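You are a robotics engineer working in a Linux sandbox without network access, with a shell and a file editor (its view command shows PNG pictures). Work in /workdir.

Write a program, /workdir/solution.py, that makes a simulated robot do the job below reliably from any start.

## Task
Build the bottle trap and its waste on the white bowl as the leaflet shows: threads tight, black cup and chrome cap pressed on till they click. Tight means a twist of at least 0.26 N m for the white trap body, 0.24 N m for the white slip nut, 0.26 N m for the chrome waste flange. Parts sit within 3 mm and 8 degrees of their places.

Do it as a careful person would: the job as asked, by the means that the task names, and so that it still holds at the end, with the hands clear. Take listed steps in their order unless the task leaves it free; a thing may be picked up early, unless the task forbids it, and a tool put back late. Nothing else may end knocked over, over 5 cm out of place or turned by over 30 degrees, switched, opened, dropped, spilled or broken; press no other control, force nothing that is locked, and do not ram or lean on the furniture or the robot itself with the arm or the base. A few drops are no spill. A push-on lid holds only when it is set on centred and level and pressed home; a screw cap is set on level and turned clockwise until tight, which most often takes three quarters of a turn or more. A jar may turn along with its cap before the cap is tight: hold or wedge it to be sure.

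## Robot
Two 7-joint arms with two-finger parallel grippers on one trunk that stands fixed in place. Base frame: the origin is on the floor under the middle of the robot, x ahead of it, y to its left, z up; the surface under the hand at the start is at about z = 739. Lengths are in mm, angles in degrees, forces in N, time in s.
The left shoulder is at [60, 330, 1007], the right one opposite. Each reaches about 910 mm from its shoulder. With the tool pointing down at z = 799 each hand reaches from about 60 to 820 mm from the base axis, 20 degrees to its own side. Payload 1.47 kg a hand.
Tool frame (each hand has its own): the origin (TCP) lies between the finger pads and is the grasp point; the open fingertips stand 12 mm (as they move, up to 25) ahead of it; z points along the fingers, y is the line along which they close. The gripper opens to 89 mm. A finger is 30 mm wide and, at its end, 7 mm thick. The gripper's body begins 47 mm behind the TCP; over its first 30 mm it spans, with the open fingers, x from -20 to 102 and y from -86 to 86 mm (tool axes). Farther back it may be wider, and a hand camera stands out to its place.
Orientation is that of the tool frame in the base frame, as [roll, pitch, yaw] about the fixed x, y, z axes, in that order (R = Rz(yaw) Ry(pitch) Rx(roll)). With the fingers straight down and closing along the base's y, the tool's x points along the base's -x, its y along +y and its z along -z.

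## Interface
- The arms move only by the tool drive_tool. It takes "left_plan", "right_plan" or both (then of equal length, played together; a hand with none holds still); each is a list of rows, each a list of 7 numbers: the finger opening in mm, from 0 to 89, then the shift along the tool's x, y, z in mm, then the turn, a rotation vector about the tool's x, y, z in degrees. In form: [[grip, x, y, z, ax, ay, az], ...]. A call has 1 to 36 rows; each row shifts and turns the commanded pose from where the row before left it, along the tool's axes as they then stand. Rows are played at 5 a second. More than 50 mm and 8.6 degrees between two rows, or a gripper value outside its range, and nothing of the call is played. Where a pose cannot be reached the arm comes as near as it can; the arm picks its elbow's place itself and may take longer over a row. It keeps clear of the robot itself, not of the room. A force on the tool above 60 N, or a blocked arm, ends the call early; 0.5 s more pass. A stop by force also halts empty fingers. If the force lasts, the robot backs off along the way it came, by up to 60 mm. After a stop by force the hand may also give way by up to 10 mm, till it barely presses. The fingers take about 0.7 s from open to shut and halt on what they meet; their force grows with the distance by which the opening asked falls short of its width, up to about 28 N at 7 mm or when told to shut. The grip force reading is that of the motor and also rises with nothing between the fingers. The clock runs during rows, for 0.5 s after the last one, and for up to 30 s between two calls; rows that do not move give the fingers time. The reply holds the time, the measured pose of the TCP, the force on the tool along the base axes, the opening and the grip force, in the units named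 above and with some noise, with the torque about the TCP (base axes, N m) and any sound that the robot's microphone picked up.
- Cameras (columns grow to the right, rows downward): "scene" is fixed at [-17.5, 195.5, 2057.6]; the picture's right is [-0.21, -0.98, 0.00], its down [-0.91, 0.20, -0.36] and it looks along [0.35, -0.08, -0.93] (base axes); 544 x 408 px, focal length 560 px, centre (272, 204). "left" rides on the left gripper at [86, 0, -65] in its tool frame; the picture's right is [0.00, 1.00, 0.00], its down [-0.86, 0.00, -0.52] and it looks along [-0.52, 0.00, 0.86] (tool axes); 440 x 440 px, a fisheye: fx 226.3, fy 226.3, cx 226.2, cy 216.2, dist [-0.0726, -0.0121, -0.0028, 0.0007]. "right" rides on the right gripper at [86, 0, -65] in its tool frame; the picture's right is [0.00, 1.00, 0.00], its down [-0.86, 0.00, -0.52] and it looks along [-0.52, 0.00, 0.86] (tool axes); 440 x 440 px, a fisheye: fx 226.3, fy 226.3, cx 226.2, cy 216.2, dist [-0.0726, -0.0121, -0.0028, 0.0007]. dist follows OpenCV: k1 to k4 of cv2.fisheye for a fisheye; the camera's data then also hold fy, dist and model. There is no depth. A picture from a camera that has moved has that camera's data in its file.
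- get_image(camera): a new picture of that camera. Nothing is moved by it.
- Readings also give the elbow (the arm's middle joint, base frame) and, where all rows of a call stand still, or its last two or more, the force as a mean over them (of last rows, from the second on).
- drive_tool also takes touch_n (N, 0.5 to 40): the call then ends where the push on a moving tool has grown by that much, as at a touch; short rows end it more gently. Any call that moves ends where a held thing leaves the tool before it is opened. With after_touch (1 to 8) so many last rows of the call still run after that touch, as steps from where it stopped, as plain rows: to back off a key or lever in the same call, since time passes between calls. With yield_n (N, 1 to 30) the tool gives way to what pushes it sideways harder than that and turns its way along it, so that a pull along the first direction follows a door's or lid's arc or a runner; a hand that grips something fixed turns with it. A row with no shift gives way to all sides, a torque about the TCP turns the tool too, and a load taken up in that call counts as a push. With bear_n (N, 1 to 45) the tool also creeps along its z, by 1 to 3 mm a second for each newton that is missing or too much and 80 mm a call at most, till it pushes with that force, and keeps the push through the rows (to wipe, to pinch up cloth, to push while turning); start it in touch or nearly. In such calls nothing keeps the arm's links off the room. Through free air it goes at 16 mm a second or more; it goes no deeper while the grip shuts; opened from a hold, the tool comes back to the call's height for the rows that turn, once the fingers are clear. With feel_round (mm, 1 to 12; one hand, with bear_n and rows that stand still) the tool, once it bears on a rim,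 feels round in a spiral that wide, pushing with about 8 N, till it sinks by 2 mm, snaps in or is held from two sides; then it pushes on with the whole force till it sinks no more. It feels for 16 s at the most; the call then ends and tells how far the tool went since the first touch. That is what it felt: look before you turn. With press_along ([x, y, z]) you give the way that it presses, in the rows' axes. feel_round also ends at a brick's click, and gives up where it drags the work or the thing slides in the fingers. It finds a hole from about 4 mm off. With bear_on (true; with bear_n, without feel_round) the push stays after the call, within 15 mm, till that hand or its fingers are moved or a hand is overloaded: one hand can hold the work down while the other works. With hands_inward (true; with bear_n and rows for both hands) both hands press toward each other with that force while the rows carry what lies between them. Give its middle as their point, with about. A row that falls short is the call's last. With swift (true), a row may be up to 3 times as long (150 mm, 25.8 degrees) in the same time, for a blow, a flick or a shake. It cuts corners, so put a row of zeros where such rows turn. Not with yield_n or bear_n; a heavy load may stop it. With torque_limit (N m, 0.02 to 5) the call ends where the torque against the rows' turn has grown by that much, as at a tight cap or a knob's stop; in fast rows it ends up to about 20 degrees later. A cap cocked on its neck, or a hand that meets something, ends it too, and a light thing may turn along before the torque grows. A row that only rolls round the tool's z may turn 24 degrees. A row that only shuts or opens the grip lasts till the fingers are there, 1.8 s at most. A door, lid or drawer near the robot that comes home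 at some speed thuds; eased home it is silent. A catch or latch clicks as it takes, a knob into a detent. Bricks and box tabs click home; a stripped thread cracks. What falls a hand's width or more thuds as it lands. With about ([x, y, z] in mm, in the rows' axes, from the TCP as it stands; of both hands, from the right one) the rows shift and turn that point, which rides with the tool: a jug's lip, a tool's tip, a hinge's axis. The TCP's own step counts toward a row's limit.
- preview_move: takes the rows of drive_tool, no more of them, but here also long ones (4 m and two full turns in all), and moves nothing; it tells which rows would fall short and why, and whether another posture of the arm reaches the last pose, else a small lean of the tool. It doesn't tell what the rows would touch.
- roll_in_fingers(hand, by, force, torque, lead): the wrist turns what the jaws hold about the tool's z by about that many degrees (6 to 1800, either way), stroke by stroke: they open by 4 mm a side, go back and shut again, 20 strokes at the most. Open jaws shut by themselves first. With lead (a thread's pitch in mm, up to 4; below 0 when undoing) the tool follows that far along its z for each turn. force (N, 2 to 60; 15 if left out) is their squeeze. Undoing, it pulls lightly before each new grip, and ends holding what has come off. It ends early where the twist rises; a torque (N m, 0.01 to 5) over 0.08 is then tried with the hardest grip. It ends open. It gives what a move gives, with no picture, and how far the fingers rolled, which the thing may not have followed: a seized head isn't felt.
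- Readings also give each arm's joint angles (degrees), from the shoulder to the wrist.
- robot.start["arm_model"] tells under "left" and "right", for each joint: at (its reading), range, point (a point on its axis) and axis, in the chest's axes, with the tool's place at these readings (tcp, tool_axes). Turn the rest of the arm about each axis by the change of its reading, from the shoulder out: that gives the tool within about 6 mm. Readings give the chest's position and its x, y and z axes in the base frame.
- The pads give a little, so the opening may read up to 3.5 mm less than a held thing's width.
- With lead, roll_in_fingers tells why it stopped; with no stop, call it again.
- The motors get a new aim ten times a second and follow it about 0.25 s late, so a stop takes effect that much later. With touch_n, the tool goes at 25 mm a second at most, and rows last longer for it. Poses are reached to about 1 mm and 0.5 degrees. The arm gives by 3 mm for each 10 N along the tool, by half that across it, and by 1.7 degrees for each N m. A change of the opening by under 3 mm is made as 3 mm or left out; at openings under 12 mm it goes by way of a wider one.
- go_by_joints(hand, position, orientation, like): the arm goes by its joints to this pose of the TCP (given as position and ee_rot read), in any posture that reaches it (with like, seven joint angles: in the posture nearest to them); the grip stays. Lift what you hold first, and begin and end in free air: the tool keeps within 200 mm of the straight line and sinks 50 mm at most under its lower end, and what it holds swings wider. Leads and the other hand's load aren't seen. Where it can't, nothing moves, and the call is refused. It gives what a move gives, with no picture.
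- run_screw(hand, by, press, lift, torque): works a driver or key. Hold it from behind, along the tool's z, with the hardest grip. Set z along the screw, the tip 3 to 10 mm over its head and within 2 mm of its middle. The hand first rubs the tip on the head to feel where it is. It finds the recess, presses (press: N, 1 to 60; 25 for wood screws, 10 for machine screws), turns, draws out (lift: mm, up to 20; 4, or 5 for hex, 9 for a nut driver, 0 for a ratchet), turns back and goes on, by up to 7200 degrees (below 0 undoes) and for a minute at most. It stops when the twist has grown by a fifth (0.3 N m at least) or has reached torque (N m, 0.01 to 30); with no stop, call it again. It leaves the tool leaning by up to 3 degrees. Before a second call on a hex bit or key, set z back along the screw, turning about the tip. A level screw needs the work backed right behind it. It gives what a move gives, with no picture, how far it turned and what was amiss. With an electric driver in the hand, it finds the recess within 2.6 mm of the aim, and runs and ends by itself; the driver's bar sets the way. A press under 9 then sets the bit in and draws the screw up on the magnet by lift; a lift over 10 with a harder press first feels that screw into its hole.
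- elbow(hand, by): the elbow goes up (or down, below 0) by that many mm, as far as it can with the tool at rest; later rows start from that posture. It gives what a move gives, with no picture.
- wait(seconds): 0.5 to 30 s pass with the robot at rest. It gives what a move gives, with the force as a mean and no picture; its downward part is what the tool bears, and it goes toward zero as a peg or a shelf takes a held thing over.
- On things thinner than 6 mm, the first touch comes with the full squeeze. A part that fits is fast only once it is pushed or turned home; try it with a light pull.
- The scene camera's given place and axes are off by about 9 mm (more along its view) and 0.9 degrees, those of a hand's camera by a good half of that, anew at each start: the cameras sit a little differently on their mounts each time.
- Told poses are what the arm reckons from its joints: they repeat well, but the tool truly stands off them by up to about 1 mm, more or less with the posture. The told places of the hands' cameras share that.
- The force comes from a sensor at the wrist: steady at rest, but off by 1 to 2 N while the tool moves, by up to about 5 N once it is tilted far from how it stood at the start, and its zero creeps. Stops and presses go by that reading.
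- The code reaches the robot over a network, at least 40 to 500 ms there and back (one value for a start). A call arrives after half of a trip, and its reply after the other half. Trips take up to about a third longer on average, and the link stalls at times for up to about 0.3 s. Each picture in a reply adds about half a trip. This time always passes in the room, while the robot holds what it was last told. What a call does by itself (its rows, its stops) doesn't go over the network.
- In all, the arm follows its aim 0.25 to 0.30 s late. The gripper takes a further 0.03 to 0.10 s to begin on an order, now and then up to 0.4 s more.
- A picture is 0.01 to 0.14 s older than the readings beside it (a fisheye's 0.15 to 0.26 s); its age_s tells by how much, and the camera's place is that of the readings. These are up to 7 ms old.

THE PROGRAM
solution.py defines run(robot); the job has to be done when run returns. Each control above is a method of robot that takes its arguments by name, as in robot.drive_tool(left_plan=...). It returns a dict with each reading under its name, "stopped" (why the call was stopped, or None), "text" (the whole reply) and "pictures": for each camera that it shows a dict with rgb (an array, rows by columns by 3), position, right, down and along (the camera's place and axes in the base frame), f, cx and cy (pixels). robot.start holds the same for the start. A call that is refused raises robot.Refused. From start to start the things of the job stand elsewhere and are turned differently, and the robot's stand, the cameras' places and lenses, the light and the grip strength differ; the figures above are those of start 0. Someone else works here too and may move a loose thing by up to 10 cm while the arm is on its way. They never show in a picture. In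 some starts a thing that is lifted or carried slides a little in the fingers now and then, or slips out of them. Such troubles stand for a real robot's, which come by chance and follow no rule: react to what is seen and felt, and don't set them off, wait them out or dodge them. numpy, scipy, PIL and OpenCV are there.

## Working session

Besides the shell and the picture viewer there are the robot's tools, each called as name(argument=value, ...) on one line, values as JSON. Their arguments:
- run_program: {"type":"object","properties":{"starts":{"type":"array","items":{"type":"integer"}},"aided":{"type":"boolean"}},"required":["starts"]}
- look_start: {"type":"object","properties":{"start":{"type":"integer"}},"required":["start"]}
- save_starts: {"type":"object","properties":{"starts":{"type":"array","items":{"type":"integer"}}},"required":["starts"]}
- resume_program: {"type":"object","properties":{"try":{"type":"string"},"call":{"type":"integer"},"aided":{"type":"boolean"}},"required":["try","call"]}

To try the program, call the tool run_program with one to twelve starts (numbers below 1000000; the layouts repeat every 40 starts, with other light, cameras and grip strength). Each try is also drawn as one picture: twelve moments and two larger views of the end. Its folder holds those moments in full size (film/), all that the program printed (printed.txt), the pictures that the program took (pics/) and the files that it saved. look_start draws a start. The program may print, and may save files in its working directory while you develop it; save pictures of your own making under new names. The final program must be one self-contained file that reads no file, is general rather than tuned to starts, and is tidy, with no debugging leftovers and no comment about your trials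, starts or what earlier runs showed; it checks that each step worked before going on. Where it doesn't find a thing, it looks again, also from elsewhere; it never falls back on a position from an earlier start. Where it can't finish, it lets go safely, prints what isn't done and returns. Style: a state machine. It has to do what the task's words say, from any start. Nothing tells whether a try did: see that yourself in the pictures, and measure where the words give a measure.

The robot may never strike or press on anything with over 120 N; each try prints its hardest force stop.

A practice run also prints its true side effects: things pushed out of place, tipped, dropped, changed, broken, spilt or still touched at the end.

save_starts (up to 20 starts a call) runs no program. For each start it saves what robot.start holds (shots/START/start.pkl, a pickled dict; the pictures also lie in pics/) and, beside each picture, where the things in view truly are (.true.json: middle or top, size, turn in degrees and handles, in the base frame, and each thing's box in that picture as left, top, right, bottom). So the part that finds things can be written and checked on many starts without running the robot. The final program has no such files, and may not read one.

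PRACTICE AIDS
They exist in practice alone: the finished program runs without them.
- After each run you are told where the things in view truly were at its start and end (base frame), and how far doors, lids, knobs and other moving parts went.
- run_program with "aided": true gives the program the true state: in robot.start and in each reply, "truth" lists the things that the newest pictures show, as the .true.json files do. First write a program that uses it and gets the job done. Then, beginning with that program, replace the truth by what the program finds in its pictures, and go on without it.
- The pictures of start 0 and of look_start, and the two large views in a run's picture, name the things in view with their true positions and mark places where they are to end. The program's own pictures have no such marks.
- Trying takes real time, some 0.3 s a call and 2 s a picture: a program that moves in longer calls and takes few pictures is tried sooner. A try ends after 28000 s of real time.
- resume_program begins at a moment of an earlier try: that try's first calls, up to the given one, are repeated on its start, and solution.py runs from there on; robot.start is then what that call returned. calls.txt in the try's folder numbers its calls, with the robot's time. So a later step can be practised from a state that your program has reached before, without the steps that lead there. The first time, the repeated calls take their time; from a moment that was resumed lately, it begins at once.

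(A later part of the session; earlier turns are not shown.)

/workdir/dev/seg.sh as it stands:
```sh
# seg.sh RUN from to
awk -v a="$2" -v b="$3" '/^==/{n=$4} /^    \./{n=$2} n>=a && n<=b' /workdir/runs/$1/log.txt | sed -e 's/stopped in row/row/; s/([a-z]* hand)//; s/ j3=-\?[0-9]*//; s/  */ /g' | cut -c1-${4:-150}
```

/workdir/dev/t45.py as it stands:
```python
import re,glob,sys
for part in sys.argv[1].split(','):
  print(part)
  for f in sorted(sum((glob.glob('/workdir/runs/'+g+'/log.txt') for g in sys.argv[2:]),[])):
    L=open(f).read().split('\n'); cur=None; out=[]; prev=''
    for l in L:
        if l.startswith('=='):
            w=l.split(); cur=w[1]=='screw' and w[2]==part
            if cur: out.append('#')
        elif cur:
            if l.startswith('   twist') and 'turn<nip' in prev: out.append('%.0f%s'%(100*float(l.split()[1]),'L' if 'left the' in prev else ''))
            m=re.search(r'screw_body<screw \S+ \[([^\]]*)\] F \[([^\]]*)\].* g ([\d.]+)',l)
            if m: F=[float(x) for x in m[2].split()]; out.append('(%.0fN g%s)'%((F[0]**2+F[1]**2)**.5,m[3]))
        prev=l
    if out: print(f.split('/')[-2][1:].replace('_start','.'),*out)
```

run_program(starts=[2000,2001,2002,2003,2004,2005,2006,2008,2009,2013,2015,2018], aided=false)

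```text
start 2000: the program ran to its end; ended at 1203 s after 700 calls; force stops 0; side effects: none; picture: runs/048_start2000/film.png
truly, at the start (base frame, mm): green bowl seal middle [332.0, 131.0, 749.0], turned 86.0 degrees; grey inlet pipe middle [509.0, 232.0, 795.0], turned 62.0 degrees; blue cone washer middle [361.0, 342.0, 752.0], turned 65.0 degrees; yellow basin gasket middle [536.0, -248.0, 744.0], turned -176.0 degrees; teal hair catcher middle [516.0, -26.0, 770.0], turned 24.0 degrees; white trap body middle [444.0, 361.0, 772.0], turned 176.0 degrees; white slip nut middle [581.0, -93.0, 758.0], turned 29.0 degrees; black waste cup middle [457.0, 126.0, 771.0], turned -26.0 degrees; chrome waste flange middle [413.0, -41.0, 764.0], turned 24.0 degrees; chrome waste cap middle [416.0, -202.0, 757.0], turned 111.0 degrees; white trap bowl middle [539.0, 106.0, 776.0], turned -86.0 degrees; trap parts board middle [494.0, 103.0, 751.0], turned -86.0 degrees; trap leaflet middle [788.0, 65.0, 871.0], turned -81.0 degrees
truly, at the end (base frame, mm): grey inlet pipe middle [536.0, 111.0, 893.0], turned 45.0 degrees; yellow basin gasket middle [536.0, 111.0, 970.0], turned 176.0 degrees; white trap body middle [537.0, 97.0, 834.0], turned -88.0 degrees; white slip nut middle [537.0, 111.0, 876.0], turned -4.0 degrees; black waste cup middle [536.0, 111.0, 946.0], turned -62.0 degrees; chrome waste flange middle [536.0, 111.0, 966.0], turned -21.0 degrees; chrome waste cap middle [536.0, 111.0, 996.0], turned 172.0 degrees
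END built 10 t=1202 real=2599

start 2001: the program ran to its end; ended at 1320 s after 776 calls; force stops 0; side effects: none; picture: runs/048_start2001/film.png
truly, at the start (base frame, mm): green bowl seal middle [415.0, 185.0, 751.0], turned 149.0 degrees; grey inlet pipe middle [513.0, 217.0, 794.0], turned -176.0 degrees; blue cone washer middle [379.0, 317.0, 751.0], turned 69.0 degrees; yellow basin gasket middle [626.0, -175.0, 752.0], turned 158.0 degrees; teal hair catcher middle [486.0, -105.0, 768.0], turned 87.0 degrees; white trap body middle [489.0, 409.0, 769.0], turned 97.0 degrees; white slip nut middle [439.0, 82.0, 756.0], turned 150.0 degrees; black waste cup middle [485.0, -221.0, 769.0], turned -11.0 degrees; chrome waste flange middle [387.0, -44.0, 762.0], turned -13.0 degrees; chrome waste cap middle [387.0, -199.0, 756.0], turned 79.0 degrees; white trap bowl middle [536.0, 88.0, 774.0], turned -89.0 degrees; trap parts board middle [491.0, 87.0, 750.0], turned -89.0 degrees
truly, at the end (base frame, mm): grey inlet pipe middle [535.0, 92.0, 892.0], turned -176.0 degrees; yellow basin gasket middle [534.0, 92.0, 969.0], turned -138.0 degrees; white trap body middle [535.0, 78.0, 832.0], turned -90.0 degrees; white slip nut middle [535.0, 92.0, 874.0], turned 99.0 degrees; black waste cup middle [535.0, 92.0, 944.0], turned 3.0 degrees; chrome waste flange middle [535.0, 92.0, 964.0], turned -57.0 degrees; chrome waste cap middle [535.0, 92.0, 995.0], turned 139.0 degrees
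END built 10 t=1320 real=2830 set_on(body)@176: the white trap body has slipped out | grasp(washer)@387: there is no way to take the blue cone washer

start 2002: the program ran to its end; ended at 1356 s after 770 calls; force stops 1, the hardest at 60 N; side effects: none; picture: runs/048_start2002/film.png
truly, at the start (base frame, mm): green bowl seal middle [682.0, -62.0, 763.0], turned -17.0 degrees; grey inlet pipe middle [663.0, 87.0, 806.0], turned -167.0 degrees; blue cone washer middle [470.0, 222.0, 763.0], turned -19.0 degrees; yellow basin gasket middle [702.0, -284.0, 764.0], turned 171.0 degrees; teal hair catcher middle [480.0, -219.0, 781.0], turned 11.0 degrees; white trap body middle [574.0, 290.0, 783.0], turned -176.0 degrees; white slip nut middle [490.0, -20.0, 769.0], turned -142.0 degrees; black waste cup middle [554.0, -416.0, 773.0], turned -144.0 degrees; chrome waste flange middle [534.0, -116.0, 775.0], turned 10.0 degrees; chrome waste cap middle [554.0, -199.0, 768.0], turned -160.0 degrees; trap parts board middle [557.0, -4.0, 762.0], turned -86.0 degrees; white trap bowl middle [602.0, 0.0, 787.0], turned -86.0 degrees
truly, at the end (base frame, mm): grey inlet pipe middle [602.0, 1.0, 904.0], turned -163.0 degrees; yellow basin gasket middle [601.0, 1.0, 981.0], turned 168.0 degrees; white trap body middle [603.0, -13.0, 845.0], turned -86.0 degrees; white slip nut middle [602.0, 1.0, 887.0], turned 169.0 degrees; black waste cup middle [602.0, 1.0, 957.0], turned 118.0 degrees; chrome waste flange middle [602.0, 1.0, 977.0], turned 0.0 degrees; chrome waste cap middle [602.0, 1.0, 1007.0], turned -145.0 degrees
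END built 10 t=1356 real=2649 grasp(body)@169: the white trap body has slipped out | screw(body)@276: the left arm was stopped: stopped in row 27 (left hand): the force on the tool passed its limit at 60 N (the readings are from after  | grasp(cup)@519: the black waste cup has moved

start 2003: the program ran to its end; ended at 1255 s after 764 calls; force stops 0; side effects: none; picture: runs/048_start2003/film.png
truly, at the start (base frame, mm): green bowl seal middle [464.0, 68.0, 754.0], turned -171.0 degrees; grey inlet pipe middle [691.0, 184.0, 799.0], turned -83.0 degrees; blue cone washer middle [691.0, 265.0, 756.0], turned 22.0 degrees; yellow basin gasket middle [513.0, -148.0, 757.0], turned 73.0 degrees; teal hair catcher middle [627.0, -225.0, 774.0], turned -175.0 degrees; white trap body middle [694.0, 413.0, 770.0], turned 146.0 degrees; white slip nut middle [505.0, 173.0, 762.0], turned -76.0 degrees; black waste cup middle [742.0, -4.0, 775.0], turned -12.0 degrees; chrome waste flange middle [540.0, -56.0, 768.0], turned 0.0 degrees; chrome waste cap middle [650.0, -118.0, 761.0], turned -87.0 degrees; trap parts board middle [626.0, 60.0, 755.0], turned -83.0 degrees; white trap bowl middle [670.0, 65.0, 780.0], turned -83.0 degrees
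truly, at the end (base frame, mm): grey inlet pipe middle [670.0, 68.0, 897.0], turned -81.0 degrees; yellow basin gasket middle [670.0, 67.0, 974.0], turned -4.0 degrees; white trap body middle [672.0, 53.0, 838.0], turned -85.0 degrees; white slip nut middle [670.0, 67.0, 879.0], turned -63.0 degrees; black waste cup middle [670.0, 68.0, 949.0], turned -28.0 degrees; chrome waste flange middle [670.0, 68.0, 969.0], turned -11.0 degrees; chrome waste cap middle [670.0, 68.0, 1000.0], turned -72.0 degrees
END built 10 t=1255 real=3055 calibrate(seal)@24: the bowl isn't to be seen | set_on(gasket)@548: the black waste cup is no longer seen at its place

start 2004: the program ran to its end; ended at 1136 s after 651 calls; force stops 0; side effects: none; picture: runs/048_start2004/film.png
truly, at the start (base frame, mm): green bowl seal middle [615.0, 60.0, 756.0], turned 135.0 degrees; grey inlet pipe middle [547.0, -109.0, 799.0], turned -69.0 degrees; blue cone washer middle [371.0, 266.0, 756.0], turned -57.0 degrees; yellow basin gasket middle [373.0, -126.0, 757.0], turned 146.0 degrees; teal hair catcher middle [392.0, -222.0, 773.0], turned -165.0 degrees; white trap body middle [543.0, 230.0, 776.0], turned -42.0 degrees; white slip nut middle [348.0, -42.0, 761.0], turned -105.0 degrees; black waste cup middle [568.0, -322.0, 774.0], turned 61.0 degrees; chrome waste flange middle [464.0, -309.0, 767.0], turned -160.0 degrees; chrome waste cap middle [493.0, -206.0, 761.0], turned 85.0 degrees; white trap bowl middle [532.0, -13.0, 779.0], turned -89.0 degrees; trap parts board middle [487.0, -13.0, 755.0], turned -89.0 degrees
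truly, at the end (base frame, mm): green bowl seal middle [532.0, -15.0, 806.0], turned 49.0 degrees; grey inlet pipe middle [533.0, -16.0, 897.0], turned 166.0 degrees; yellow basin gasket middle [533.0, -15.0, 974.0], turned 173.0 degrees; white trap body middle [532.0, -29.0, 837.0], turned -91.0 degrees; white slip nut middle [533.0, -15.0, 879.0], turned 20.0 degrees; black waste cup middle [533.0, -16.0, 949.0], turned 115.0 degrees; chrome waste flange middle [533.0, -16.0, 969.0], turned -144.0 degrees; chrome waste cap middle [533.0, -15.0, 999.0], turned 130.0 degrees
END built 10 t=1136 real=2459

start 2005: the program ran to its end; ended at 1290 s after 665 calls; force stops 0; side effects: none; picture: runs/048_start2005/film.png
truly, at the start (base frame, mm): green bowl seal middle [505.0, 10.0, 754.0], turned -118.0 degrees; grey inlet pipe middle [556.0, 173.0, 797.0], turned 42.0 degrees; blue cone washer middle [347.0, 327.0, 754.0], turned 46.0 degrees; yellow basin gasket middle [505.0, -173.0, 755.0], turned 144.0 degrees; teal hair catcher middle [400.0, -179.0, 771.0], turned 31.0 degrees; white trap body middle [551.0, 425.0, 773.0], turned -92.0 degrees; white slip nut middle [328.0, 61.0, 759.0], turned 167.0 degrees; black waste cup middle [350.0, -96.0, 772.0], turned -177.0 degrees; chrome waste flange middle [381.0, -12.0, 765.0], turned -84.0 degrees; chrome waste cap middle [478.0, -88.0, 758.0], turned -68.0 degrees; white trap bowl middle [499.0, 111.0, 777.0], turned -84.0 degrees; trap parts board middle [454.0, 106.0, 753.0], turned -84.0 degrees; trap leaflet middle [738.0, 51.0, 873.0], turned -84.0 degrees
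truly, at the end (base frame, mm): grey inlet pipe middle [499.0, 110.0, 895.0], turned -12.0 degrees; yellow basin gasket middle [499.0, 111.0, 972.0], turned -165.0 degrees; white trap body middle [501.0, 97.0, 835.0], turned -84.0 degrees; white slip nut middle [499.0, 111.0, 877.0], turned 150.0 degrees; black waste cup middle [499.0, 110.0, 947.0], turned -132.0 degrees; chrome waste flange middle [499.0, 110.0, 967.0], turned -80.0 degrees; chrome waste cap middle [499.0, 110.0, 997.0], turned -23.0 degrees
END built 10 t=1290 real=2665

start 2006: the program ran to its end; ended at 1304 s after 685 calls; force stops 0; side effects: none; picture: runs/048_start2006/film.png
truly, at the start (base frame, mm): green bowl seal middle [442.0, 75.0, 753.0], turned -4.0 degrees; grey inlet pipe middle [670.0, -94.0, 798.0], turned 85.0 degrees; blue cone washer middle [569.0, 260.0, 755.0], turned 144.0 degrees; yellow basin gasket middle [476.0, -18.0, 756.0], turned 66.0 degrees; teal hair catcher middle [466.0, -173.0, 773.0], turned -11.0 degrees; white trap body middle [769.0, 290.0, 773.0], turned 8.0 degrees; white slip nut middle [447.0, 152.0, 758.0], turned -115.0 degrees; black waste cup middle [504.0, -352.0, 765.0], turned -117.0 degrees; chrome waste flange middle [467.0, -250.0, 767.0], turned 31.0 degrees; chrome waste cap middle [584.0, -168.0, 760.0], turned 132.0 degrees; trap parts board middle [595.0, 32.0, 754.0], turned -96.0 degrees; white trap bowl middle [640.0, 28.0, 779.0], turned -96.0 degrees
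truly, at the end (base frame, mm): grey inlet pipe middle [641.0, 32.0, 896.0], turned 91.0 degrees; yellow basin gasket middle [641.0, 31.0, 973.0], turned 110.0 degrees; white trap body middle [640.0, 18.0, 837.0], turned -98.0 degrees; white slip nut middle [642.0, 32.0, 879.0], turned 97.0 degrees; black waste cup middle [641.0, 32.0, 949.0], turned -27.0 degrees; chrome waste flange middle [641.0, 32.0, 969.0], turned 6.0 degrees; chrome waste cap middle [641.0, 32.0, 999.0], turned 162.0 degrees
END built 10 t=1304 real=2814

start 2008: the program ran to its end; ended at 1110 s after 692 calls; force stops 0; side effects: none; picture: runs/048_start2008/film.png
truly, at the start (base frame, mm): green bowl seal middle [323.0, 210.0, 757.0], turned 3.0 degrees; grey inlet pipe middle [522.0, 170.0, 800.0], turned -164.0 degrees; blue cone washer middle [413.0, 356.0, 757.0], turned -167.0 degrees; yellow basin gasket middle [572.0, -108.0, 758.0], turned 22.0 degrees; teal hair catcher middle [422.0, -90.0, 775.0], turned 30.0 degrees; white trap body middle [496.0, 407.0, 777.0], turned -129.0 degrees; white slip nut middle [327.0, 97.0, 763.0], turned -87.0 degrees; black waste cup middle [481.0, 234.0, 776.0], turned -108.0 degrees; chrome waste flange middle [345.0, -102.0, 769.0], turned -153.0 degrees; chrome waste cap middle [375.0, -3.0, 762.0], turned 21.0 degrees; white trap bowl middle [496.0, 106.0, 781.0], turned -88.0 degrees; trap parts board middle [451.0, 105.0, 756.0], turned -88.0 degrees; trap leaflet middle [767.0, 67.0, 877.0], turned -102.0 degrees
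truly, at the end (base frame, mm): grey inlet pipe middle [496.0, 109.0, 898.0], turned 136.0 degrees; yellow basin gasket middle [496.0, 109.0, 975.0], turned 56.0 degrees; white trap body middle [497.0, 95.0, 839.0], turned -90.0 degrees; white slip nut middle [496.0, 109.0, 881.0], turned -109.0 degrees; black waste cup middle [496.0, 109.0, 951.0], turned -139.0 degrees; chrome waste flange middle [496.0, 109.0, 971.0], turned 162.0 degrees; chrome waste cap middle [497.0, 109.0, 1001.0], turned 67.0 degrees
END built 10 t=1110 real=2560

start 2009: the program ran to its end; ended at 1249 s after 799 calls; force stops 0; side effects: none; picture: runs/048_start2009/film.png
truly, at the start (base frame, mm): green bowl seal middle [362.0, -143.0, 760.0], turned 158.0 degrees; grey inlet pipe middle [476.0, -20.0, 803.0], turned -167.0 degrees; blue cone washer middle [371.0, 92.0, 760.0], turned 149.0 degrees; yellow basin gasket middle [501.0, -179.0, 761.0], turned 119.0 degrees; teal hair catcher middle [294.0, -240.0, 778.0], turned -115.0 degrees; white trap body middle [510.0, 171.0, 780.0], turned 86.0 degrees; white slip nut middle [274.0, -3.0, 766.0], turned -171.0 degrees; black waste cup middle [506.0, -391.0, 779.0], turned -70.0 degrees; chrome waste flange middle [311.0, -379.0, 772.0], turned -83.0 degrees; chrome waste cap middle [405.0, -272.0, 765.0], turned 20.0 degrees; white trap bowl middle [451.0, -87.0, 784.0], turned -91.0 degrees; trap parts board middle [406.0, -87.0, 759.0], turned -91.0 degrees; trap leaflet middle [729.0, -83.0, 879.0], turned -89.0 degrees
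truly, at the end (base frame, mm): grey inlet pipe middle [450.0, -88.0, 901.0], turned 41.0 degrees; yellow basin gasket middle [450.0, -88.0, 978.0], turned 117.0 degrees; teal hair catcher middle [449.0, -88.0, 983.0], turned -75.0 degrees; white trap body middle [450.0, -101.0, 842.0], turned -91.0 degrees; white slip nut middle [451.0, -88.0, 884.0], turned -35.0 degrees; black waste cup middle [450.0, -88.0, 954.0], turned 3.0 degrees; chrome waste flange middle [450.0, -88.0, 974.0], turned -67.0 degrees; chrome waste cap middle [449.0, -88.0, 1004.0], turned 12.0 degrees
END built 10 t=1249 real=2652 calibrate(seal)@57: the bowl isn't to be seen | check(washer)@422: the blue cone washer isn't seen at its place | press(washer)@445: the blue cone washer stands 54.7 mm off its place | press(washer)@465: the blue cone washer stands 54.6 mm off its place

start 2013: the program ran to its end; ended at 1286 s after 670 calls; force stops 0; side effects: none; picture: runs/048_start2013/film.png
truly, at the start (base frame, mm): green bowl seal middle [306.0, -30.0, 756.0], turned 108.0 degrees; grey inlet pipe middle [365.0, 77.0, 802.0], turned -71.0 degrees; blue cone washer middle [534.0, 114.0, 759.0], turned -103.0 degrees; yellow basin gasket middle [325.0, -286.0, 759.0], turned 164.0 degrees; teal hair catcher middle [478.0, -230.0, 776.0], turned 127.0 degrees; white trap body middle [580.0, 269.0, 778.0], turned -119.0 degrees; white slip nut middle [394.0, -45.0, 764.0], turned 77.0 degrees; black waste cup middle [582.0, -159.0, 777.0], turned -43.0 degrees; chrome waste flange middle [387.0, -151.0, 770.0], turned -88.0 degrees; chrome waste cap middle [468.0, -322.0, 763.0], turned -137.0 degrees; white trap bowl middle [512.0, -36.0, 782.0], turned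 -88.0 degrees; trap parts board middle [467.0, -38.0, 758.0], turned -88.0 degrees; trap leaflet middle [787.0, -43.0, 878.0], turned -79.0 degrees
truly, at the end (base frame, mm): grey inlet pipe middle [513.0, -38.0, 899.0], turned 142.0 degrees; yellow basin gasket middle [512.0, -38.0, 976.0], turned -121.0 degrees; teal hair catcher middle [513.0, -38.0, 981.0], turned 111.0 degrees; white trap body middle [513.0, -52.0, 840.0], turned -87.0 degrees; white slip nut middle [512.0, -38.0, 882.0], turned -107.0 degrees; black waste cup middle [513.0, -38.0, 952.0], turned -13.0 degrees; chrome waste flange middle [513.0, -38.0, 972.0], turned -87.0 degrees; chrome waste cap middle [513.0, -38.0, 1002.0], turned -72.0 degrees
END built 10 t=1286 real=2822

start 2015: the program ran to its end; ended at 1128 s after 652 calls; force stops 0; side effects: none; picture: runs/048_start2015/film.png
truly, at the start (base frame, mm): green bowl seal middle [622.0, 61.0, 745.0], turned -37.0 degrees; grey inlet pipe middle [387.0, 129.0, 788.0], turned -100.0 degrees; blue cone washer middle [543.0, 404.0, 742.0], turned 174.0 degrees; yellow basin gasket middle [382.0, -24.0, 746.0], turned -25.0 degrees; teal hair catcher middle [403.0, -126.0, 762.0], turned -6.0 degrees; white trap body middle [362.0, 243.0, 765.0], turned 140.0 degrees; white slip nut middle [401.0, -199.0, 750.0], turned -44.0 degrees; black waste cup middle [579.0, -165.0, 763.0], turned -107.0 degrees; chrome waste flange middle [503.0, -40.0, 756.0], turned -178.0 degrees; chrome waste cap middle [495.0, -123.0, 750.0], turned 106.0 degrees; white trap bowl middle [543.0, 74.0, 768.0], turned -85.0 degrees; trap parts board middle [499.0, 71.0, 744.0], turned -85.0 degrees; trap leaflet middle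 [798.0, 86.0, 864.0], turned -80.0 degrees
truly, at the end (base frame, mm): grey inlet pipe middle [543.0, 75.0, 886.0], turned -96.0 degrees; yellow basin gasket middle [543.0, 75.0, 963.0], turned 24.0 degrees; white trap body middle [544.0, 61.0, 826.0], turned -85.0 degrees; white slip nut middle [543.0, 75.0, 868.0], turned -77.0 degrees; black waste cup middle [543.0, 75.0, 938.0], turned -108.0 degrees; chrome waste flange middle [543.0, 75.0, 958.0], turned -174.0 degrees; chrome waste cap middle [542.0, 75.0, 989.0], turned 151.0 degrees
END built 10 t=1128 real=2464

start 2018: the program ran to its end; ended at 1161 s after 737 calls; force stops 1, the hardest at 60 N; side effects: none; picture: runs/048_start2018/film.png
truly, at the start (base frame, mm): green bowl seal middle [324.0, 174.0, 760.0], turned -91.0 degrees; grey inlet pipe middle [457.0, 41.0, 806.0], turned -20.0 degrees; blue cone washer middle [610.0, 217.0, 763.0], turned -48.0 degrees; yellow basin gasket middle [568.0, -241.0, 764.0], turned -126.0 degrees; teal hair catcher middle [369.0, -225.0, 780.0], turned 105.0 degrees; white trap body middle [553.0, 318.0, 783.0], turned -141.0 degrees; white slip nut middle [420.0, 139.0, 768.0], turned -111.0 degrees; black waste cup middle [373.0, 24.0, 781.0], turned -20.0 degrees; chrome waste flange middle [380.0, -68.0, 774.0], turned -95.0 degrees; chrome waste cap middle [399.0, -146.0, 767.0], turned 176.0 degrees; white trap bowl middle [519.0, 31.0, 786.0], turned -95.0 degrees; trap parts board middle [474.0, 35.0, 762.0], turned -95.0 degrees
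truly, at the end (base frame, mm): grey inlet pipe middle [520.0, 35.0, 904.0], turned -28.0 degrees; yellow basin gasket middle [520.0, 36.0, 981.0], turned -133.0 degrees; white trap body middle [519.0, 21.0, 844.0], turned -96.0 degrees; white slip nut middle [521.0, 35.0, 886.0], turned 147.0 degrees; black waste cup middle [520.0, 35.0, 956.0], turned -22.0 degrees; chrome waste flange middle [520.0, 35.0, 976.0], turned -155.0 degrees; chrome waste cap middle [520.0, 36.0, 1006.0], turned 176.0 degrees
END built 10 t=1160 real=2470 screw(body)@235: the left arm was stopped: stopped in row 25 (left hand): the force on the tool passed its limit at 60 N (the readings are from after  | grasp(nut)@400: the fingers have missed the white slip nut | locate(nut)@407: the white slip nut has moved
```

```bash
cd /workdir/dev; sh seg.sh 048_start2002 245 280 150 | grep -v "twist 0.00"; echo; sh seg.sh 048_start2018 205 240 150 | grep -v "twist 0.00"
```

```text
 . 245 408s l set_grip<bear 1 [600.9 0.2 898.8] F [ 0.2 -0.3 -0.1] Tz 0.00 g 42.2 
 . 246 410s l bear<turn 5 [601.1 0.1 898.6] F [-0.3 -0.8 20.9] Tz 0.00 g 42.2 
 . 247 415s l turn<screw_body 22 [602.2 0.8 896.3] F [ 0.9 -0.1 16.9] Tz -0.24 g 41.1 
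 . 248 416s l bear<turn 1 [602. 0.9 896.3] F [ 1.9 -0.7 15.3] Tz -0.04 g 41.1 
 . 249 421s l turn<run_on 22 [600.6 0.4 895. ] F [ 0.2 0.4 17.3] Tz 0.03 g 41.1 
 . 250 423s l bear<release 4 [601.2 0.3 895.4] F [-1. 0.7 1.2] Tz 0.01 g 41.1 
 . 251 424s l set_grip<release 1 [600.9 0.2 895.2] F [ 0.1 -0.2 -0.2] Tz 0.00 g 53.7 
 . 252 427s l roll<go_round 13 [601.6 0.8 894. ] F [-0.1 -0.1 -0.5] Tz 0.00 g 53.7 
 . 253 429s l set_grip<bear 1 [601.4 0.2 894.9] F [ 0.5 -0.1 -0.2] Tz 0.01 g 41.5 
 . 254 430s l bear<turn 4 [601.2 0.4 894.7] F [ 1.1 -0.4 14.3] Tz 0.01 g 41.5 
 . 255 438s l turn<run_on 36 [601.2 0.2 892.9] F [ 1.9 -0.3 17.1] Tz 0.04 g 41.5 
 . 256 440s l bear<release 4 [600.8 0.4 893.2] F [ 0.3 -0.2 0.2] Tz 0.00 g 41.5 
 . 257 441s l set_grip<release 1 [600.8 0.4 893.1] F [ 0.1 -0.2 -0.1] Tz 0.01 g 54.4 
 . 258 444s l roll<go_round 13 [600.9 0.7 893.4] F [ 0. -0.1 0. ] Tz 0.01 g 54.4 
 twist 0.01 turned 457
 . 259 446s l set_grip<bear 1 [600.9 0.4 893.3] F [ 0. -0.2 -0.1] Tz 0.01 g 42.2 
 . 260 448s l bear<turn 4 [600.8 0.5 893.1] F [ 0. -0.4 15.9] Tz 0.01 g 42.2 
 . 261 456s l turn<run_on 36 [601. -0.4 891. ] F [ 1.2 0.5 17.3] Tz -0.03 g 42.2 
 . 262 457s l bear<release 4 [601.3 0.2 891. ] F [ 0.1 -0.4 0.2] Tz 0.01 g 42.2 
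 . 263 458s l set_grip<release 1 [601.2 0.1 891. ] F [-0.1 -0.5 0. ] Tz 0.01 g 54.4 
 . 264 462s l roll<go_round 13 [601.6 0.7 891. ] F [-0.2 -0.2 -0.1] Tz 0.00 g 54.4 
 twist -0.01 turned 745
 . 265 464s l set_grip<bear 1 [601.4 0.3 891.5] F [-0.1 -0.3 0. ] Tz 0.01 g 42.2 
 . 266 465s l bear<turn 4 [601. 0.3 891.3] F [ 0. -0.3 15.9] Tz 0.01 g 42.2 
 . 267 473s l turn<run_on 36 [601.3 0.1 889.4] F [ 1.8 -0.7 16.2] Tz 0.03 g 42.2 
 . 268 474s l bear<release 4 [601.2 0.1 889.6] F [ 0.7 -0.7 -0.2] Tz 0.01 g 42.2 
 . 269 476s l set_grip<release 1 [601.4 -0. 889.6] F [ 0. -0.4 -0.2] Tz 0.01 g 54.1 
 . 270 479s l roll<go_round 13 [601.4 0.5 889.5] F [-0.1 0. -0.3] Tz 0.00 g 54.1 
 twist -0.00 turned 1033
 . 271 481s l set_grip<bear 1 [601.3 0.2 889.3] F [ 0. -0.3 0. ] Tz 0.01 g 41.5 
 . 272 482s l bear<turn 4 [601. 0.3 889.2] F [ 0.7 -0.5 15.9] Tz 0.00 g 41.5 
 . 273 484s l turn<run_on 4 [601.1 0.4 889. ] F [ 0.6 -0.3 15.7] Tz 0.04 g 41.5 
 . 274 490s l turn<run_on 36 [601.1 0.4 889.2] F [-1.7 -0.3 0.9] Tz 0.01 g 41.1 row 27 : the force on the tool passed its limit at 60 N (the readings 
 . 275 492s l bear<release 8 [602. -0. 889.1] F [ 0.5 -1.1 -0.1] Tz -0.02 g 41.1 
 . 276 493s l set_grip<release 1 [601.8 0.3 888.9] F [-0.1 -0.2 -0.2] Tz 0.01 g 53.7 
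SCREW: the left arm was stopped: row 27 : the force on the tool passed its limit at 60 N (the readings are from after the stop); the commanded pose is
== recover body 276 493s real 816
 . 277 495s l back_out<recover 5 [601.9 -0.2 945.3] F [-0.3 -0.4 -0.2] Tz 0.02 g 53.7 
== inspect body 277 495s real 817
 . 278 496s l go<look_at J [600.8 -0.1 941.5] F [-0.1 -0.3 -0.1] Tz 0.01 g 53.7 dq0

 . 205 319s l set_grip<bear 1 [518.6 30.7 899.6] F [ 0.2 -0.3 0. ] Tz -0.01 g 42.0 
 . 206 321s l bear<turn 5 [519. 30.5 899.2] F [-1. 1.4 23.7] Tz -0.01 g 42.0 
 . 207 327s l turn<screw_body 29 [518.9 31.6 896.4] F [-0.3 0.3 16.8] Tz -0.17 g 41.2 
 . 208 328s l bear<turn 1 [518.4 30.8 896.4] F [ 0. 0.4 14.9] Tz -0.01 g 41.2 
 . 209 334s l turn<run_on 29 [518. 30.1 894.5] F [ 0. 0.9 17.4] Tz 0.02 g 41.2 
 . 210 336s l bear<release 4 [518.8 30.6 895.2] F [-1. 0.4 2.5] Tz -0.01 g 41.2 
 . 211 337s l set_grip<release 1 [518.5 30.2 893.9] F [ 0.1 -0.1 -0.1] Tz -0.01 g 53.6 
 . 212 340s l roll<go_round 13 [519. 30.6 894.4] F [ 0.8 -0.4 -0.1] Tz -0.01 g 53.6 
 twist -0.00 turned 225
 . 213 341s l set_grip<bear 1 [518.5 30.8 894.9] F [-0.1 0.1 2.4] Tz -0.01 g 41.6 
 . 214 343s l bear<turn 4 [518.1 30.5 894.7] F [ 0.2 0.5 16.6] Tz -0.02 g 41.6 
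 . 215 350s l turn<run_on 36 [518. 30.6 892.8] F [ 0.9 -0.2 17.9] Tz 0.02 g 41.6 
 . 216 352s l bear<release 4 [518.5 30.7 893. ] F [-0.2 -0.6 0.9] Tz -0.02 g 41.6 
 . 217 353s l set_grip<release 1 [519.1 31. 893. ] F [ 0.2 -0.3 -0.1] Tz -0.01 g 54.0 
 . 218 356s l roll<go_round 13 [518.9 31.2 892.9] F [ 0.4 -0.1 0. ] Tz -0.01 g 54.0 
 twist -0.00 turned 513
 . 219 358s l set_grip<bear 1 [518.7 30.6 893.3] F [-0.4 0. 2.5] Tz 0.00 g 42.0 
 . 220 359s l bear<turn 4 [518.6 30.5 893.2] F [ 1. -0.9 16. ] Tz -0.01 g 42.0 
 . 221 367s l turn<run_on 36 [518.4 30.9 890.9] F [ 1.1 0.7 18.8] Tz 0.01 g 42.0 
 . 222 368s l bear<release 4 [518.5 31.4 891.2] F [0.5 0.5 2. ] Tz 0.00 g 42.0 
 . 223 370s l set_grip<release 1 [519.1 30.2 890.9] F [0.5 0.2 0.2] Tz -0.01 g 54.4 
 . 224 373s l roll<go_round 13 [518.5 30.1 891. ] F [ 0.2 -0.1 0.1] Tz -0.01 g 54.4 
 . 225 374s l set_grip<bear 1 [518.8 30.3 891. ] F [0.1 0.2 0.1] Tz -0.01 g 42.0 
 . 226 376s l bear<turn 4 [518.8 30.4 890.8] F [ 0.8 -0.5 14.7] Tz -0.01 g 42.0 
 . 227 383s l turn<run_on 33 [518.8 30.7 889. ] F [ 0.1 0.6 16.9] Tz 0.00 g 42.0 
 . 228 384s l bear<release 4 [518.8 30.7 889.1] F [0.8 0.6 0.3] Tz -0.03 g 42.0 
 . 229 385s l set_grip<release 1 [518.8 30.7 889.1] F [ 0.3 -0.2 0.3] Tz -0.01 g 54.4 
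 . 230 388s l roll<go_round 12 [519. 30.1 889. ] F [ 0.4 -0.2 0.1] Tz -0.02 g 54.4 
 twist -0.01 turned 1060
 . 231 389s l set_grip<bear 1 [519. 30.2 889.2] F [ 0.3 0.2 -0.1] Tz 0.00 g 41.6 
 . 232 391s l bear<turn 4 [518.1 30.4 889. ] F [ 1.7 -1.2 14.4] Tz 0.00 g 41.6 
 . 233 396s l turn<run_on 36 [518.5 30.2 888.9] F [-0.6 0.7 0.9] Tz -0.02 g 41.2 row 25 : the force on the tool passed its limit at 60 N (the readings
 . 234 398s l bear<release 8 [518.9 30.4 888.9] F [ 0.2 -0.1 0.1] Tz -0.01 g 41.2 
 . 235 399s l set_grip<release 1 [518.9 30.4 888.9] F [0.5 0.3 0.1] Tz -0.01 g 53.6 
SCREW: the left arm was stopped: row 25 : the force on the tool passed its limit at 60 N (the readings are from after the stop); the commanded pose is
== recover body 235 399s real 664
 . 236 401s l back_out<recover 5 [518.1 31. 946.4] F [ 0.4 0.3 -0.1] Tz -0.01 g 53.6 
== inspect body 236 401s real 665
 . 237 404s l go<look_at J [519. 30.5 942.1] F [0.6 0.1 0.1] Tz -0.01 g 53.6 dq1
 . 240 407s l go<look_at J [519.5 30.7 941.7] F [0.3 0.1 0. ] Tz -0.01 g 53.6 dq4
 outlet 0.89 yaw 191 
 fit find_on_stack body 0.79 moved [ 0.1 -0.2 -0.5] 
 fit find_on_stack body 0.79 moved [ 0.2 -0.1 -6.3] 
 fit find_on_stack body 0.56 moved [ 0.1 -0.1 -1.7] 
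 fit find_on_stack body 0.54 moved [ 0.3 -0.2 -4.1] 
```

```bash
cd /workdir/dev; python3 t45.py body,nut,flange '048_*' | cut -c1-170
```

```text
body
48.2000 # (2N g44.0) (11N g52.1) 22 20 17 10 13 23 42 46 (3N g51.5) (1N g61.6)
48.2001 # (1N g44.0) (17N g44.4) 1L 36 41 52 (1N g48.8) (1N g62.0)
48.2002 # # (1N g43.2) (19N g44.5) 38 53 (0N g44.5) (3N g44.5) (1N g42.8) (1N g42.8)
48.2003 # (1N g43.6) (19N g44.5) 2L 25 27 28 38 41 (2N g48.8) (0N g61.6)
48.2004 # (1N g43.6) (16N g44.8) 28 -2L 42 47 (2N g50.8) (0N g62.4)
48.2005 # (0N g43.6) (17N g44.4) 6L 12 12 -1L 17 24 32 35 37 53 (2N g46.8) (1N g62.0)
48.2006 # (1N g43.7) (12N g44.5) 1 11 21 34 31 47 54 (1N g45.6) (1N g43.3) (1N g43.3)
48.2008 # (1N g42.9) (15N g44.8) 29 -5L 9 18 29 27 36 37 36 36 34 9 19 13 (2N g42.1) (7N g42.1) (0N g43.2) (0N g43.2)
48.2009 # (0N g43.5) (17N g44.8) 22 27 0L 32 40 44 (2N g50.5) (0N g62.5)
48.2013 # (1N g42.8) (15N g43.9) 28 34 47 54 (1N g44.5) (1N g42.8) (1N g42.8)
48.2015 # (1N g44.0) (9N g52.8) 39 47 (1N g52.8) (1N g62.0)
48.2018 # # (1N g43.2) (11N g44.4) 1L 22 31 36 37 44 (2N g46.8) (0N g62.0)
nut
48.2000 # 25 33 40 38
48.2001 # 29 36 36
48.2002 # 25 31 33 45 48
48.2003 # 27 27 39 45
48.2004 # 27 32 39 48
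48.2005 # 20 30 35 41 57
48.2006 # 20 29 40 49
48.2008 # 24 32 35 48 50
48.2009 # 27 33 38 47
48.2013 # 32 40 36
48.2015 # 23 26 37 43
48.2018 # 22 32 39 48
flange
48.2000 # 30 21 21 29 39 46
48.2001 # 30 40 43
48.2002 # 38 45
48.2003 # 23 22 23 33 39 43
48.2004 # 16 19 30 20 38 13 46 61
48.2005 # 44 52
48.2006 # 50 54
48.2008 # 32 45 51
48.2009 # 20 20 28 35 47 61
48.2013 # 1 3 17 27 35 40 50
48.2015 # 45 52
48.2018 # 27 30 42 51
```

```bash
cd /workdir/runs; grep -H "^    \..*its limit" 03*/log.txt 04*/log.txt | sed -e 's/ j3=-\?[0-9]*//; s/  */ /g' | cut -c1-150; ls -d 03[3-9]* 04* | wc -l
```

```text
031_start21/log.txt: . 355 580s r press_home<press 32 [447.2 72.9 914.9] F [ 0.1 -0.7 1.6] Tz 0.01 g 36.1 stopped in row 32 (right hand): the force on
038_start1009/log.txt: . 385 750s r bear<press_home 2 [450.9 -87.7 914.5] F [-0.4 -0.3 -0.3] Tz -0.01 g 35.9 stopped in row 2 (right hand): the force 
038_start1009/log.txt: . 397 776s r press_home<press 8 [450.5 -87.4 914.3] F [-0.4 -0.2 0.3] Tz -0.01 g 35.9 stopped in row 8 (right hand): the force 
040_start1019/log.txt: . 440 701s l go<approach 5 [481.6 199. 903.1] F [-1.6 0.7 5.5] Tz 0.01 g 48.8 stopped in row 5 (left hand): the force on the to
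040_start1019/log.txt: . 441 702s l go<approach J [493.5 212.7 904.8] F [-1.5 -2. 5.9] Tz 0.01 g 49.6 dq15 stopped (left hand): the force on the tool 
040_start1019/log.txt: . 442 704s l go<approach J [473.7 211.1 902.8] F [-1.9 -0.4 5.3] Tz 0.02 g 49.6 dq9 stopped (left hand): the force on the tool 
040_start1019/log.txt: . 443 705s l go<approach J [512.7 210.4 901.9] F [ 2.1 -1.2 1.3] Tz 0.02 g 49.1 dq12 stopped (left hand): the force on the tool
040_start1019/log.txt: . 444 707s l go<approach J [554.9 232.3 878.1] F [-0.6 -1. 1.6] Tz 0.07 g 49.1 dq8 stopped (left hand): the force on the tool p
048_start2002/log.txt: . 274 490s l turn<run_on 36 [601.1 0.4 889.2] F [-1.7 -0.3 0.9] Tz 0.01 g 41.1 stopped in row 27 (left hand): the force on the 
048_start2018/log.txt: . 233 396s l turn<run_on 36 [518.5 30.2 888.9] F [-0.6 0.7 0.9] Tz -0.02 g 41.2 stopped in row 25 (left hand): the force on the
82
```

```bash
cd /workdir/dev; sh seg.sh 048_start2018 240 275 130 | grep -v "twist -\?0.0[01]"; grep -n "stop" ../runs/048_start2018/printed.txt | head; ls ../runs/048_start2018
```

```text
 . 240 407s l go<look_at J [519.5 30.7 941.7] F [0.3 0.1 0. ] Tz -0.01 g 53.6 dq4
 outlet 0.89 yaw 191 
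 fit find_on_stack body 0.79 moved [ 0.1 -0.2 -0.5] 
 fit find_on_stack body 0.79 moved [ 0.2 -0.1 -6.3] 
 fit find_on_stack body 0.56 moved [ 0.1 -0.1 -1.7] 
 fit find_on_stack body 0.54 moved [ 0.3 -0.2 -4.1] 
== screw body 242 408s real 673
 . 243 413s l go<approach J [519.1 30.1 945.9] F [ 0.5 0.2 -0.1] Tz -0.01 g 53.6 dq1
 wrench left 0 2.8959853142054897 290.8959853142055
 . 244 416s l reach_in<descend 11 [519.3 30.4 892.1] F [ 0.7 0. -0.1] Tz -0.01 g 53.6 
 . 245 418s l set_grip<bear 1 [519.2 30.4 892.2] F [0.5 0.1 0.1] Tz -0.01 g 41.2 
 . 246 419s l bear<turn 4 [519.2 30.1 892.1] F [-1.2 1.1 19.4] Tz -0.01 g 41.2 
 . 247 420s l turn<run_on 36 [519.1 30.2 892.3] F [-0.3 0.3 0.9] Tz -0.02 g 41.2 row 2 : the torque grew by the amount asked
 . 248 423s l turn<screw_body 13 [519.3 30.7 892.2] F [0. 0.5 2.6] Tz 0.03 g 41.2 
 . 249 424s l bear<release 1 [519.3 30.7 892.2] F [0. 0.7 2.7] Tz 0.00 g 41.2 
 . 250 425s l set_grip<release 1 [519.3 30.7 892. ] F [0.7 0.1 0. ] Tz -0.01 g 53.6 
 . 251 426s l roll<go_round 3 [519.2 30.5 892.2] F [0.4 0.2 0.1] Tz -0.01 g 53.6 
 . 252 427s l set_grip<change_hold 1 [519.2 30.6 892.3] F [0.4 0.3 0. ] Tz -0.02 g 65.6 
 . 253 429s l reach_in<descend 6 [519.9 31. 866.7] F [0.4 0.2 0.4] Tz -0.01 g 65.6 
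 . 254 431s l set_grip<bear 1 [519.7 31.1 866.6] F [0.3 0.3 0.2] Tz -0.01 g 52.0 
 . 255 432s r set_grip<go 1 [ 360.5 -439.6 1087. ] F [-0.2 -0.3 -0.2] Tz 0.01 g 42.8 
 . 256 434s r go<approach J [429.2 -71.3 904.4] F [-0.1 -0.1 0. ] Tz 0.02 g 42.8 dq2
 . 257 436s r go<approach 7 [487.6 -31.9 833.1] F [-0.4 -0.1 0. ] Tz -0.02 g 42.8 
 . 258 439s r reach_in<screw_body 9 [497.4 -11.4 795.8] F [-0.1 -0.2 0.1] Tz 0.03 g 42.8 
 . 259 441s r screw_body<screw 7 [501.3 -4.6 795.2] F [ 0. -0.6 -0.5] Tz 0.00 g 43.2 row 6 : TOUCH
 . 260 442s l bear<screw_body 3 [519.5 31.2 866.5] F [-0.3 1.5 10.7] Tz 0.02 g 52.0 
 . 261 444s r screw_body<screw 5 [503.3 0.1 795.7] F [ -1.7 -10.8 0.2] Tz -0.07 g 44.4 
 . 262 445s l turn<nip 1 [521.3 34. 866.7] F [0.2 0.9 0.7] Tz 0.00 g 52.0 row 1 : the held thing left the tool
 . 263 447s l bear<turn 3 [520.8 34. 866.6] F [ 2.4 4. 11.3] Tz -0.05 g 52.0 
 . 264 447s l turn<nip 1 [521.6 33.6 866.6] F [ 2.5 4.4 11. ] Tz 0.21 g 52.0 
 twist 0.22 turned 1164
 . 265 448s l turn<nip 1 [521.4 33.5 866.5] F [ 2.4 4.5 11.3] Tz 0.30 g 52.0 
 twist 0.31 turned 1166
 . 266 449s l turn<nip 1 [521.5 33.6 866.5] F [ 2.7 4.2 10.6] Tz 0.35 g 52.0 
 twist 0.36 turned 1167
 . 267 450s l turn<nip 1 [521.5 33.7 866.5] F [ 2.6 4.6 11.3] Tz 0.36 g 52.0 
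 twist 0.37 turned 1169
 . 268 451s l turn<nip 1 [521.5 33.8 866.5] F [ 2.7 4. 10.7] Tz 0.43 g 52.0 
 twist 0.44 turned 1170
 . 269 452s r screw_body<screw 1 [504.2 1.7 799.4] F [-0.8 -1.7 -1.1] Tz -0.11 g 46.8 
 . 270 453s r set_grip<screw_body 1 [504.5 1.8 799.5] F [-0.1 -0.2 0.1] Tz 0.02 g 62.0 
 . 271 454s r screw_body<screw 4 [498.2 -11.3 795.6] F [-0.3 -0.2 0. ] Tz 0.02 g 62.0 
 . 272 456s r back_out<screw_body 4 [485.7 -36.3 829.8] F [-0.3 -0.4 0.1] Tz 0.01 g 62.0 
 . 273 457s r set_grip<screw_body 1 [485.2 -35. 829.9] F [ 0. -0.2 0. ] Tz 0.02 g 42.8 
 . 274 459s r go<park 4 [427.2 -75.8 900.9] F [0.1 0. 0.2] Tz 0.03 g 42.8 
 . 275 461s r go<park J [ 359.8 -440.3 1086.7] F [-0.4 0.1 -0.1] Tz 0.02 g 42.8 dq1
1:END built 10 t=1160 real=2470 screw(body)@235: the left arm was stopped: stopped in row 25 (left hand): the force on the tool passed its limit at 60 N (the readings are from after  | grasp(nut)@400: the fingers have missed the white slip nut | locate(nut)@407: the white slip nut has moved
calls.txt
film
film.png
log.txt
pics
printed.txt
shots.pkl
snaps.pkl
solution.py
```

```bash
cd /workdir/dev; cat > seal.sh <<'EOF'
for r in "$@"; do echo -n "$(basename $r): "; awk '/^== set_on seal/{f=1} /^== choose seal/{f=0} f' $r/log.txt | grep -E "lower<|push_on|press_with|press_home|pressed|fit find_on_stack" | sed -E 's/^ +\. [0-9]+ [0-9]+s . ([a-z_]+)<[a-z_]+ [0-9]+ \[ *[-0-9.]+ +[-0-9.]+ +([-0-9.]+) *\] F \[ *([-0-9.]+) +([-0-9.]+) +([-0-9.]+) *\] Tz [-0-9.]+ g ([0-9.]+).*/\2\/\5/; s/ +fit find_on_stack seal ([0-9.]+) moved \[ *[-0-9.]+ +[-0-9.]+ +([-0-9.]+) *\].*/[\1 dz\2]/' | tr '\n' ' '; echo; done
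EOF
sh seal.sh ../runs/048_*; for r in ../runs/048_*; do echo -n "$(basename $r) "; awk '/^== screw body/{f=1} /^== (check|recover) body/{if(f)exit} f' $r/log.txt | grep "turn<run_on" | tail -1 | sed -e 's/ j3=-\?[0-9]*//; s/  */ /g' | cut -c1-140; done
```

```text
048_start2000: 827.1/2.4 824.2/10.4 824.1/20.2 824.3/1.4 [0.89 dz-0.6] 
048_start2001: 826.9/0.6 824.7/8.4 822.3/17. 822.3/26.6 822.5/1.3 [0.89 dz-1.2] 
048_start2002: 839.6/-0.1 837.6/8.5 834.5/15.3 834.4/25.4 834.5/0.4 [0.90 dz-0.7] 
048_start2003: 832.3/3. 827.8/7.2 827.6/19.7 827.7/1.3 [0.80 dz-1.2] 
048_start2004: 831.5/0.5 828.8/8.4 826.7/17.2 826.4/27. 826.7/0.8 [0.82 dz-1.] 
048_start2005: 830.6/3.7 825.9/6.5 825.6/21.5 825.7/2.8 [0.92 dz-0.4] 
048_start2006: 832.6/0.6 831.1/10.6 829.3/17. 827./23.7 826.9/33.2 827.3/1.1 [0.91 dz0.] 
048_start2008: 833.7/-0.4 831.4/7.1 829.2/14.7 829./25.1 829.4/0.5 [0.92 dz-1.] 
048_start2009: 837.2/-0.4 833.9/5.7 832.8/16.5 833.4/0.5 [0.90 dz-0.6] 
048_start2013: 835.6/2. 834.6/11.8 830.5/14.8 830.5/27.7 830.7/1.3 [0.89 dz-1.7] 
048_start2015: 821.5/0.6 820.5/11.7 818.2/16.2 816.4/25.1 816.6/1. [0.83 dz-0.6] 
048_start2018: 839.1/-0.5 837.2/7.3 833.9/12.8 833.8/25. 834.6/0.6 [0.90 dz-0.3] 
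048_start2000  . 216 401s l turn<run_on 36 [538.4 105.1 878.6] F [0. 0. 0.8] Tz -0.02 g 41.7 stopped in row 28 (left hand): the torque grew by the amount 
048_start2001  . 281 504s l turn<run_on 36 [535.1 88. 877.8] F [0.3 0.7 1.1] Tz -0.01 g 41.6 stopped in row 26 (left hand): the torque grew by the amount 
048_start2002  . 274 490s l turn<run_on 36 [601.1 0.4 889.2] F [-1.7 -0.3 0.9] Tz 0.01 g 41.1 stopped in row 27 (left hand): the force on the tool passed 
048_start2003  . 243 406s l turn<run_on 36 [669.5 65.2 882.1] F [0.4 0. 0.5] Tz -0.01 g 41.6 stopped in row 28 (left hand): the torque grew by the amount 
048_start2004  . 210 394s r turn<run_on 36 [531.1 -13.3 881.7] F [-0.4 0.1 -0.2] Tz 0.00 g 41.6 stopped in row 27 (right hand): the torque grew by the amo
048_start2005  . 213 447s l turn<run_on 36 [498.5 110.9 880.6] F [1. 0. 0.9] Tz 0.01 g 41.2 stopped in row 28 (left hand): the torque grew by the amount a
048_start2006  . 216 428s l turn<run_on 36 [639.9 27.8 881.9] F [0. 0.6 1.1] Tz 0.00 g 41.3 stopped in row 28 (left hand): the torque grew by the amount a
048_start2008  . 236 416s l turn<run_on 31 [495.8 107.4 883.6] F [-0.1 -0.1 0.3] Tz -0.03 g 41.6 stopped in row 19 (left hand): the torque grew by the amo
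048_start2009  . 291 476s r turn<run_on 36 [451.1 -86.5 886.8] F [-0.4 -0.2 0.7] Tz -0.01 g 41.5 stopped in row 28 (right hand): the torque grew by the am
048_start2013  . 212 432s r turn<run_on 36 [512.2 -35.7 887.2] F [-0.6 -0.1 1.1] Tz 0.00 g 41.6 stopped in row 32 (right hand): the torque grew by the amo
048_start2015  . 211 390s l turn<run_on 36 [542. 74.2 871.1] F [0.8 0.2 0.5] Tz -0.01 g 41.6 stopped in row 28 (left hand): the torque grew by the amount 
048_start2018  . 233 396s l turn<run_on 36 [518.5 30.2 888.9] F [-0.6 0.7 0.9] Tz -0.02 g 41.2 stopped in row 25 (left hand): the force on the tool passed
```

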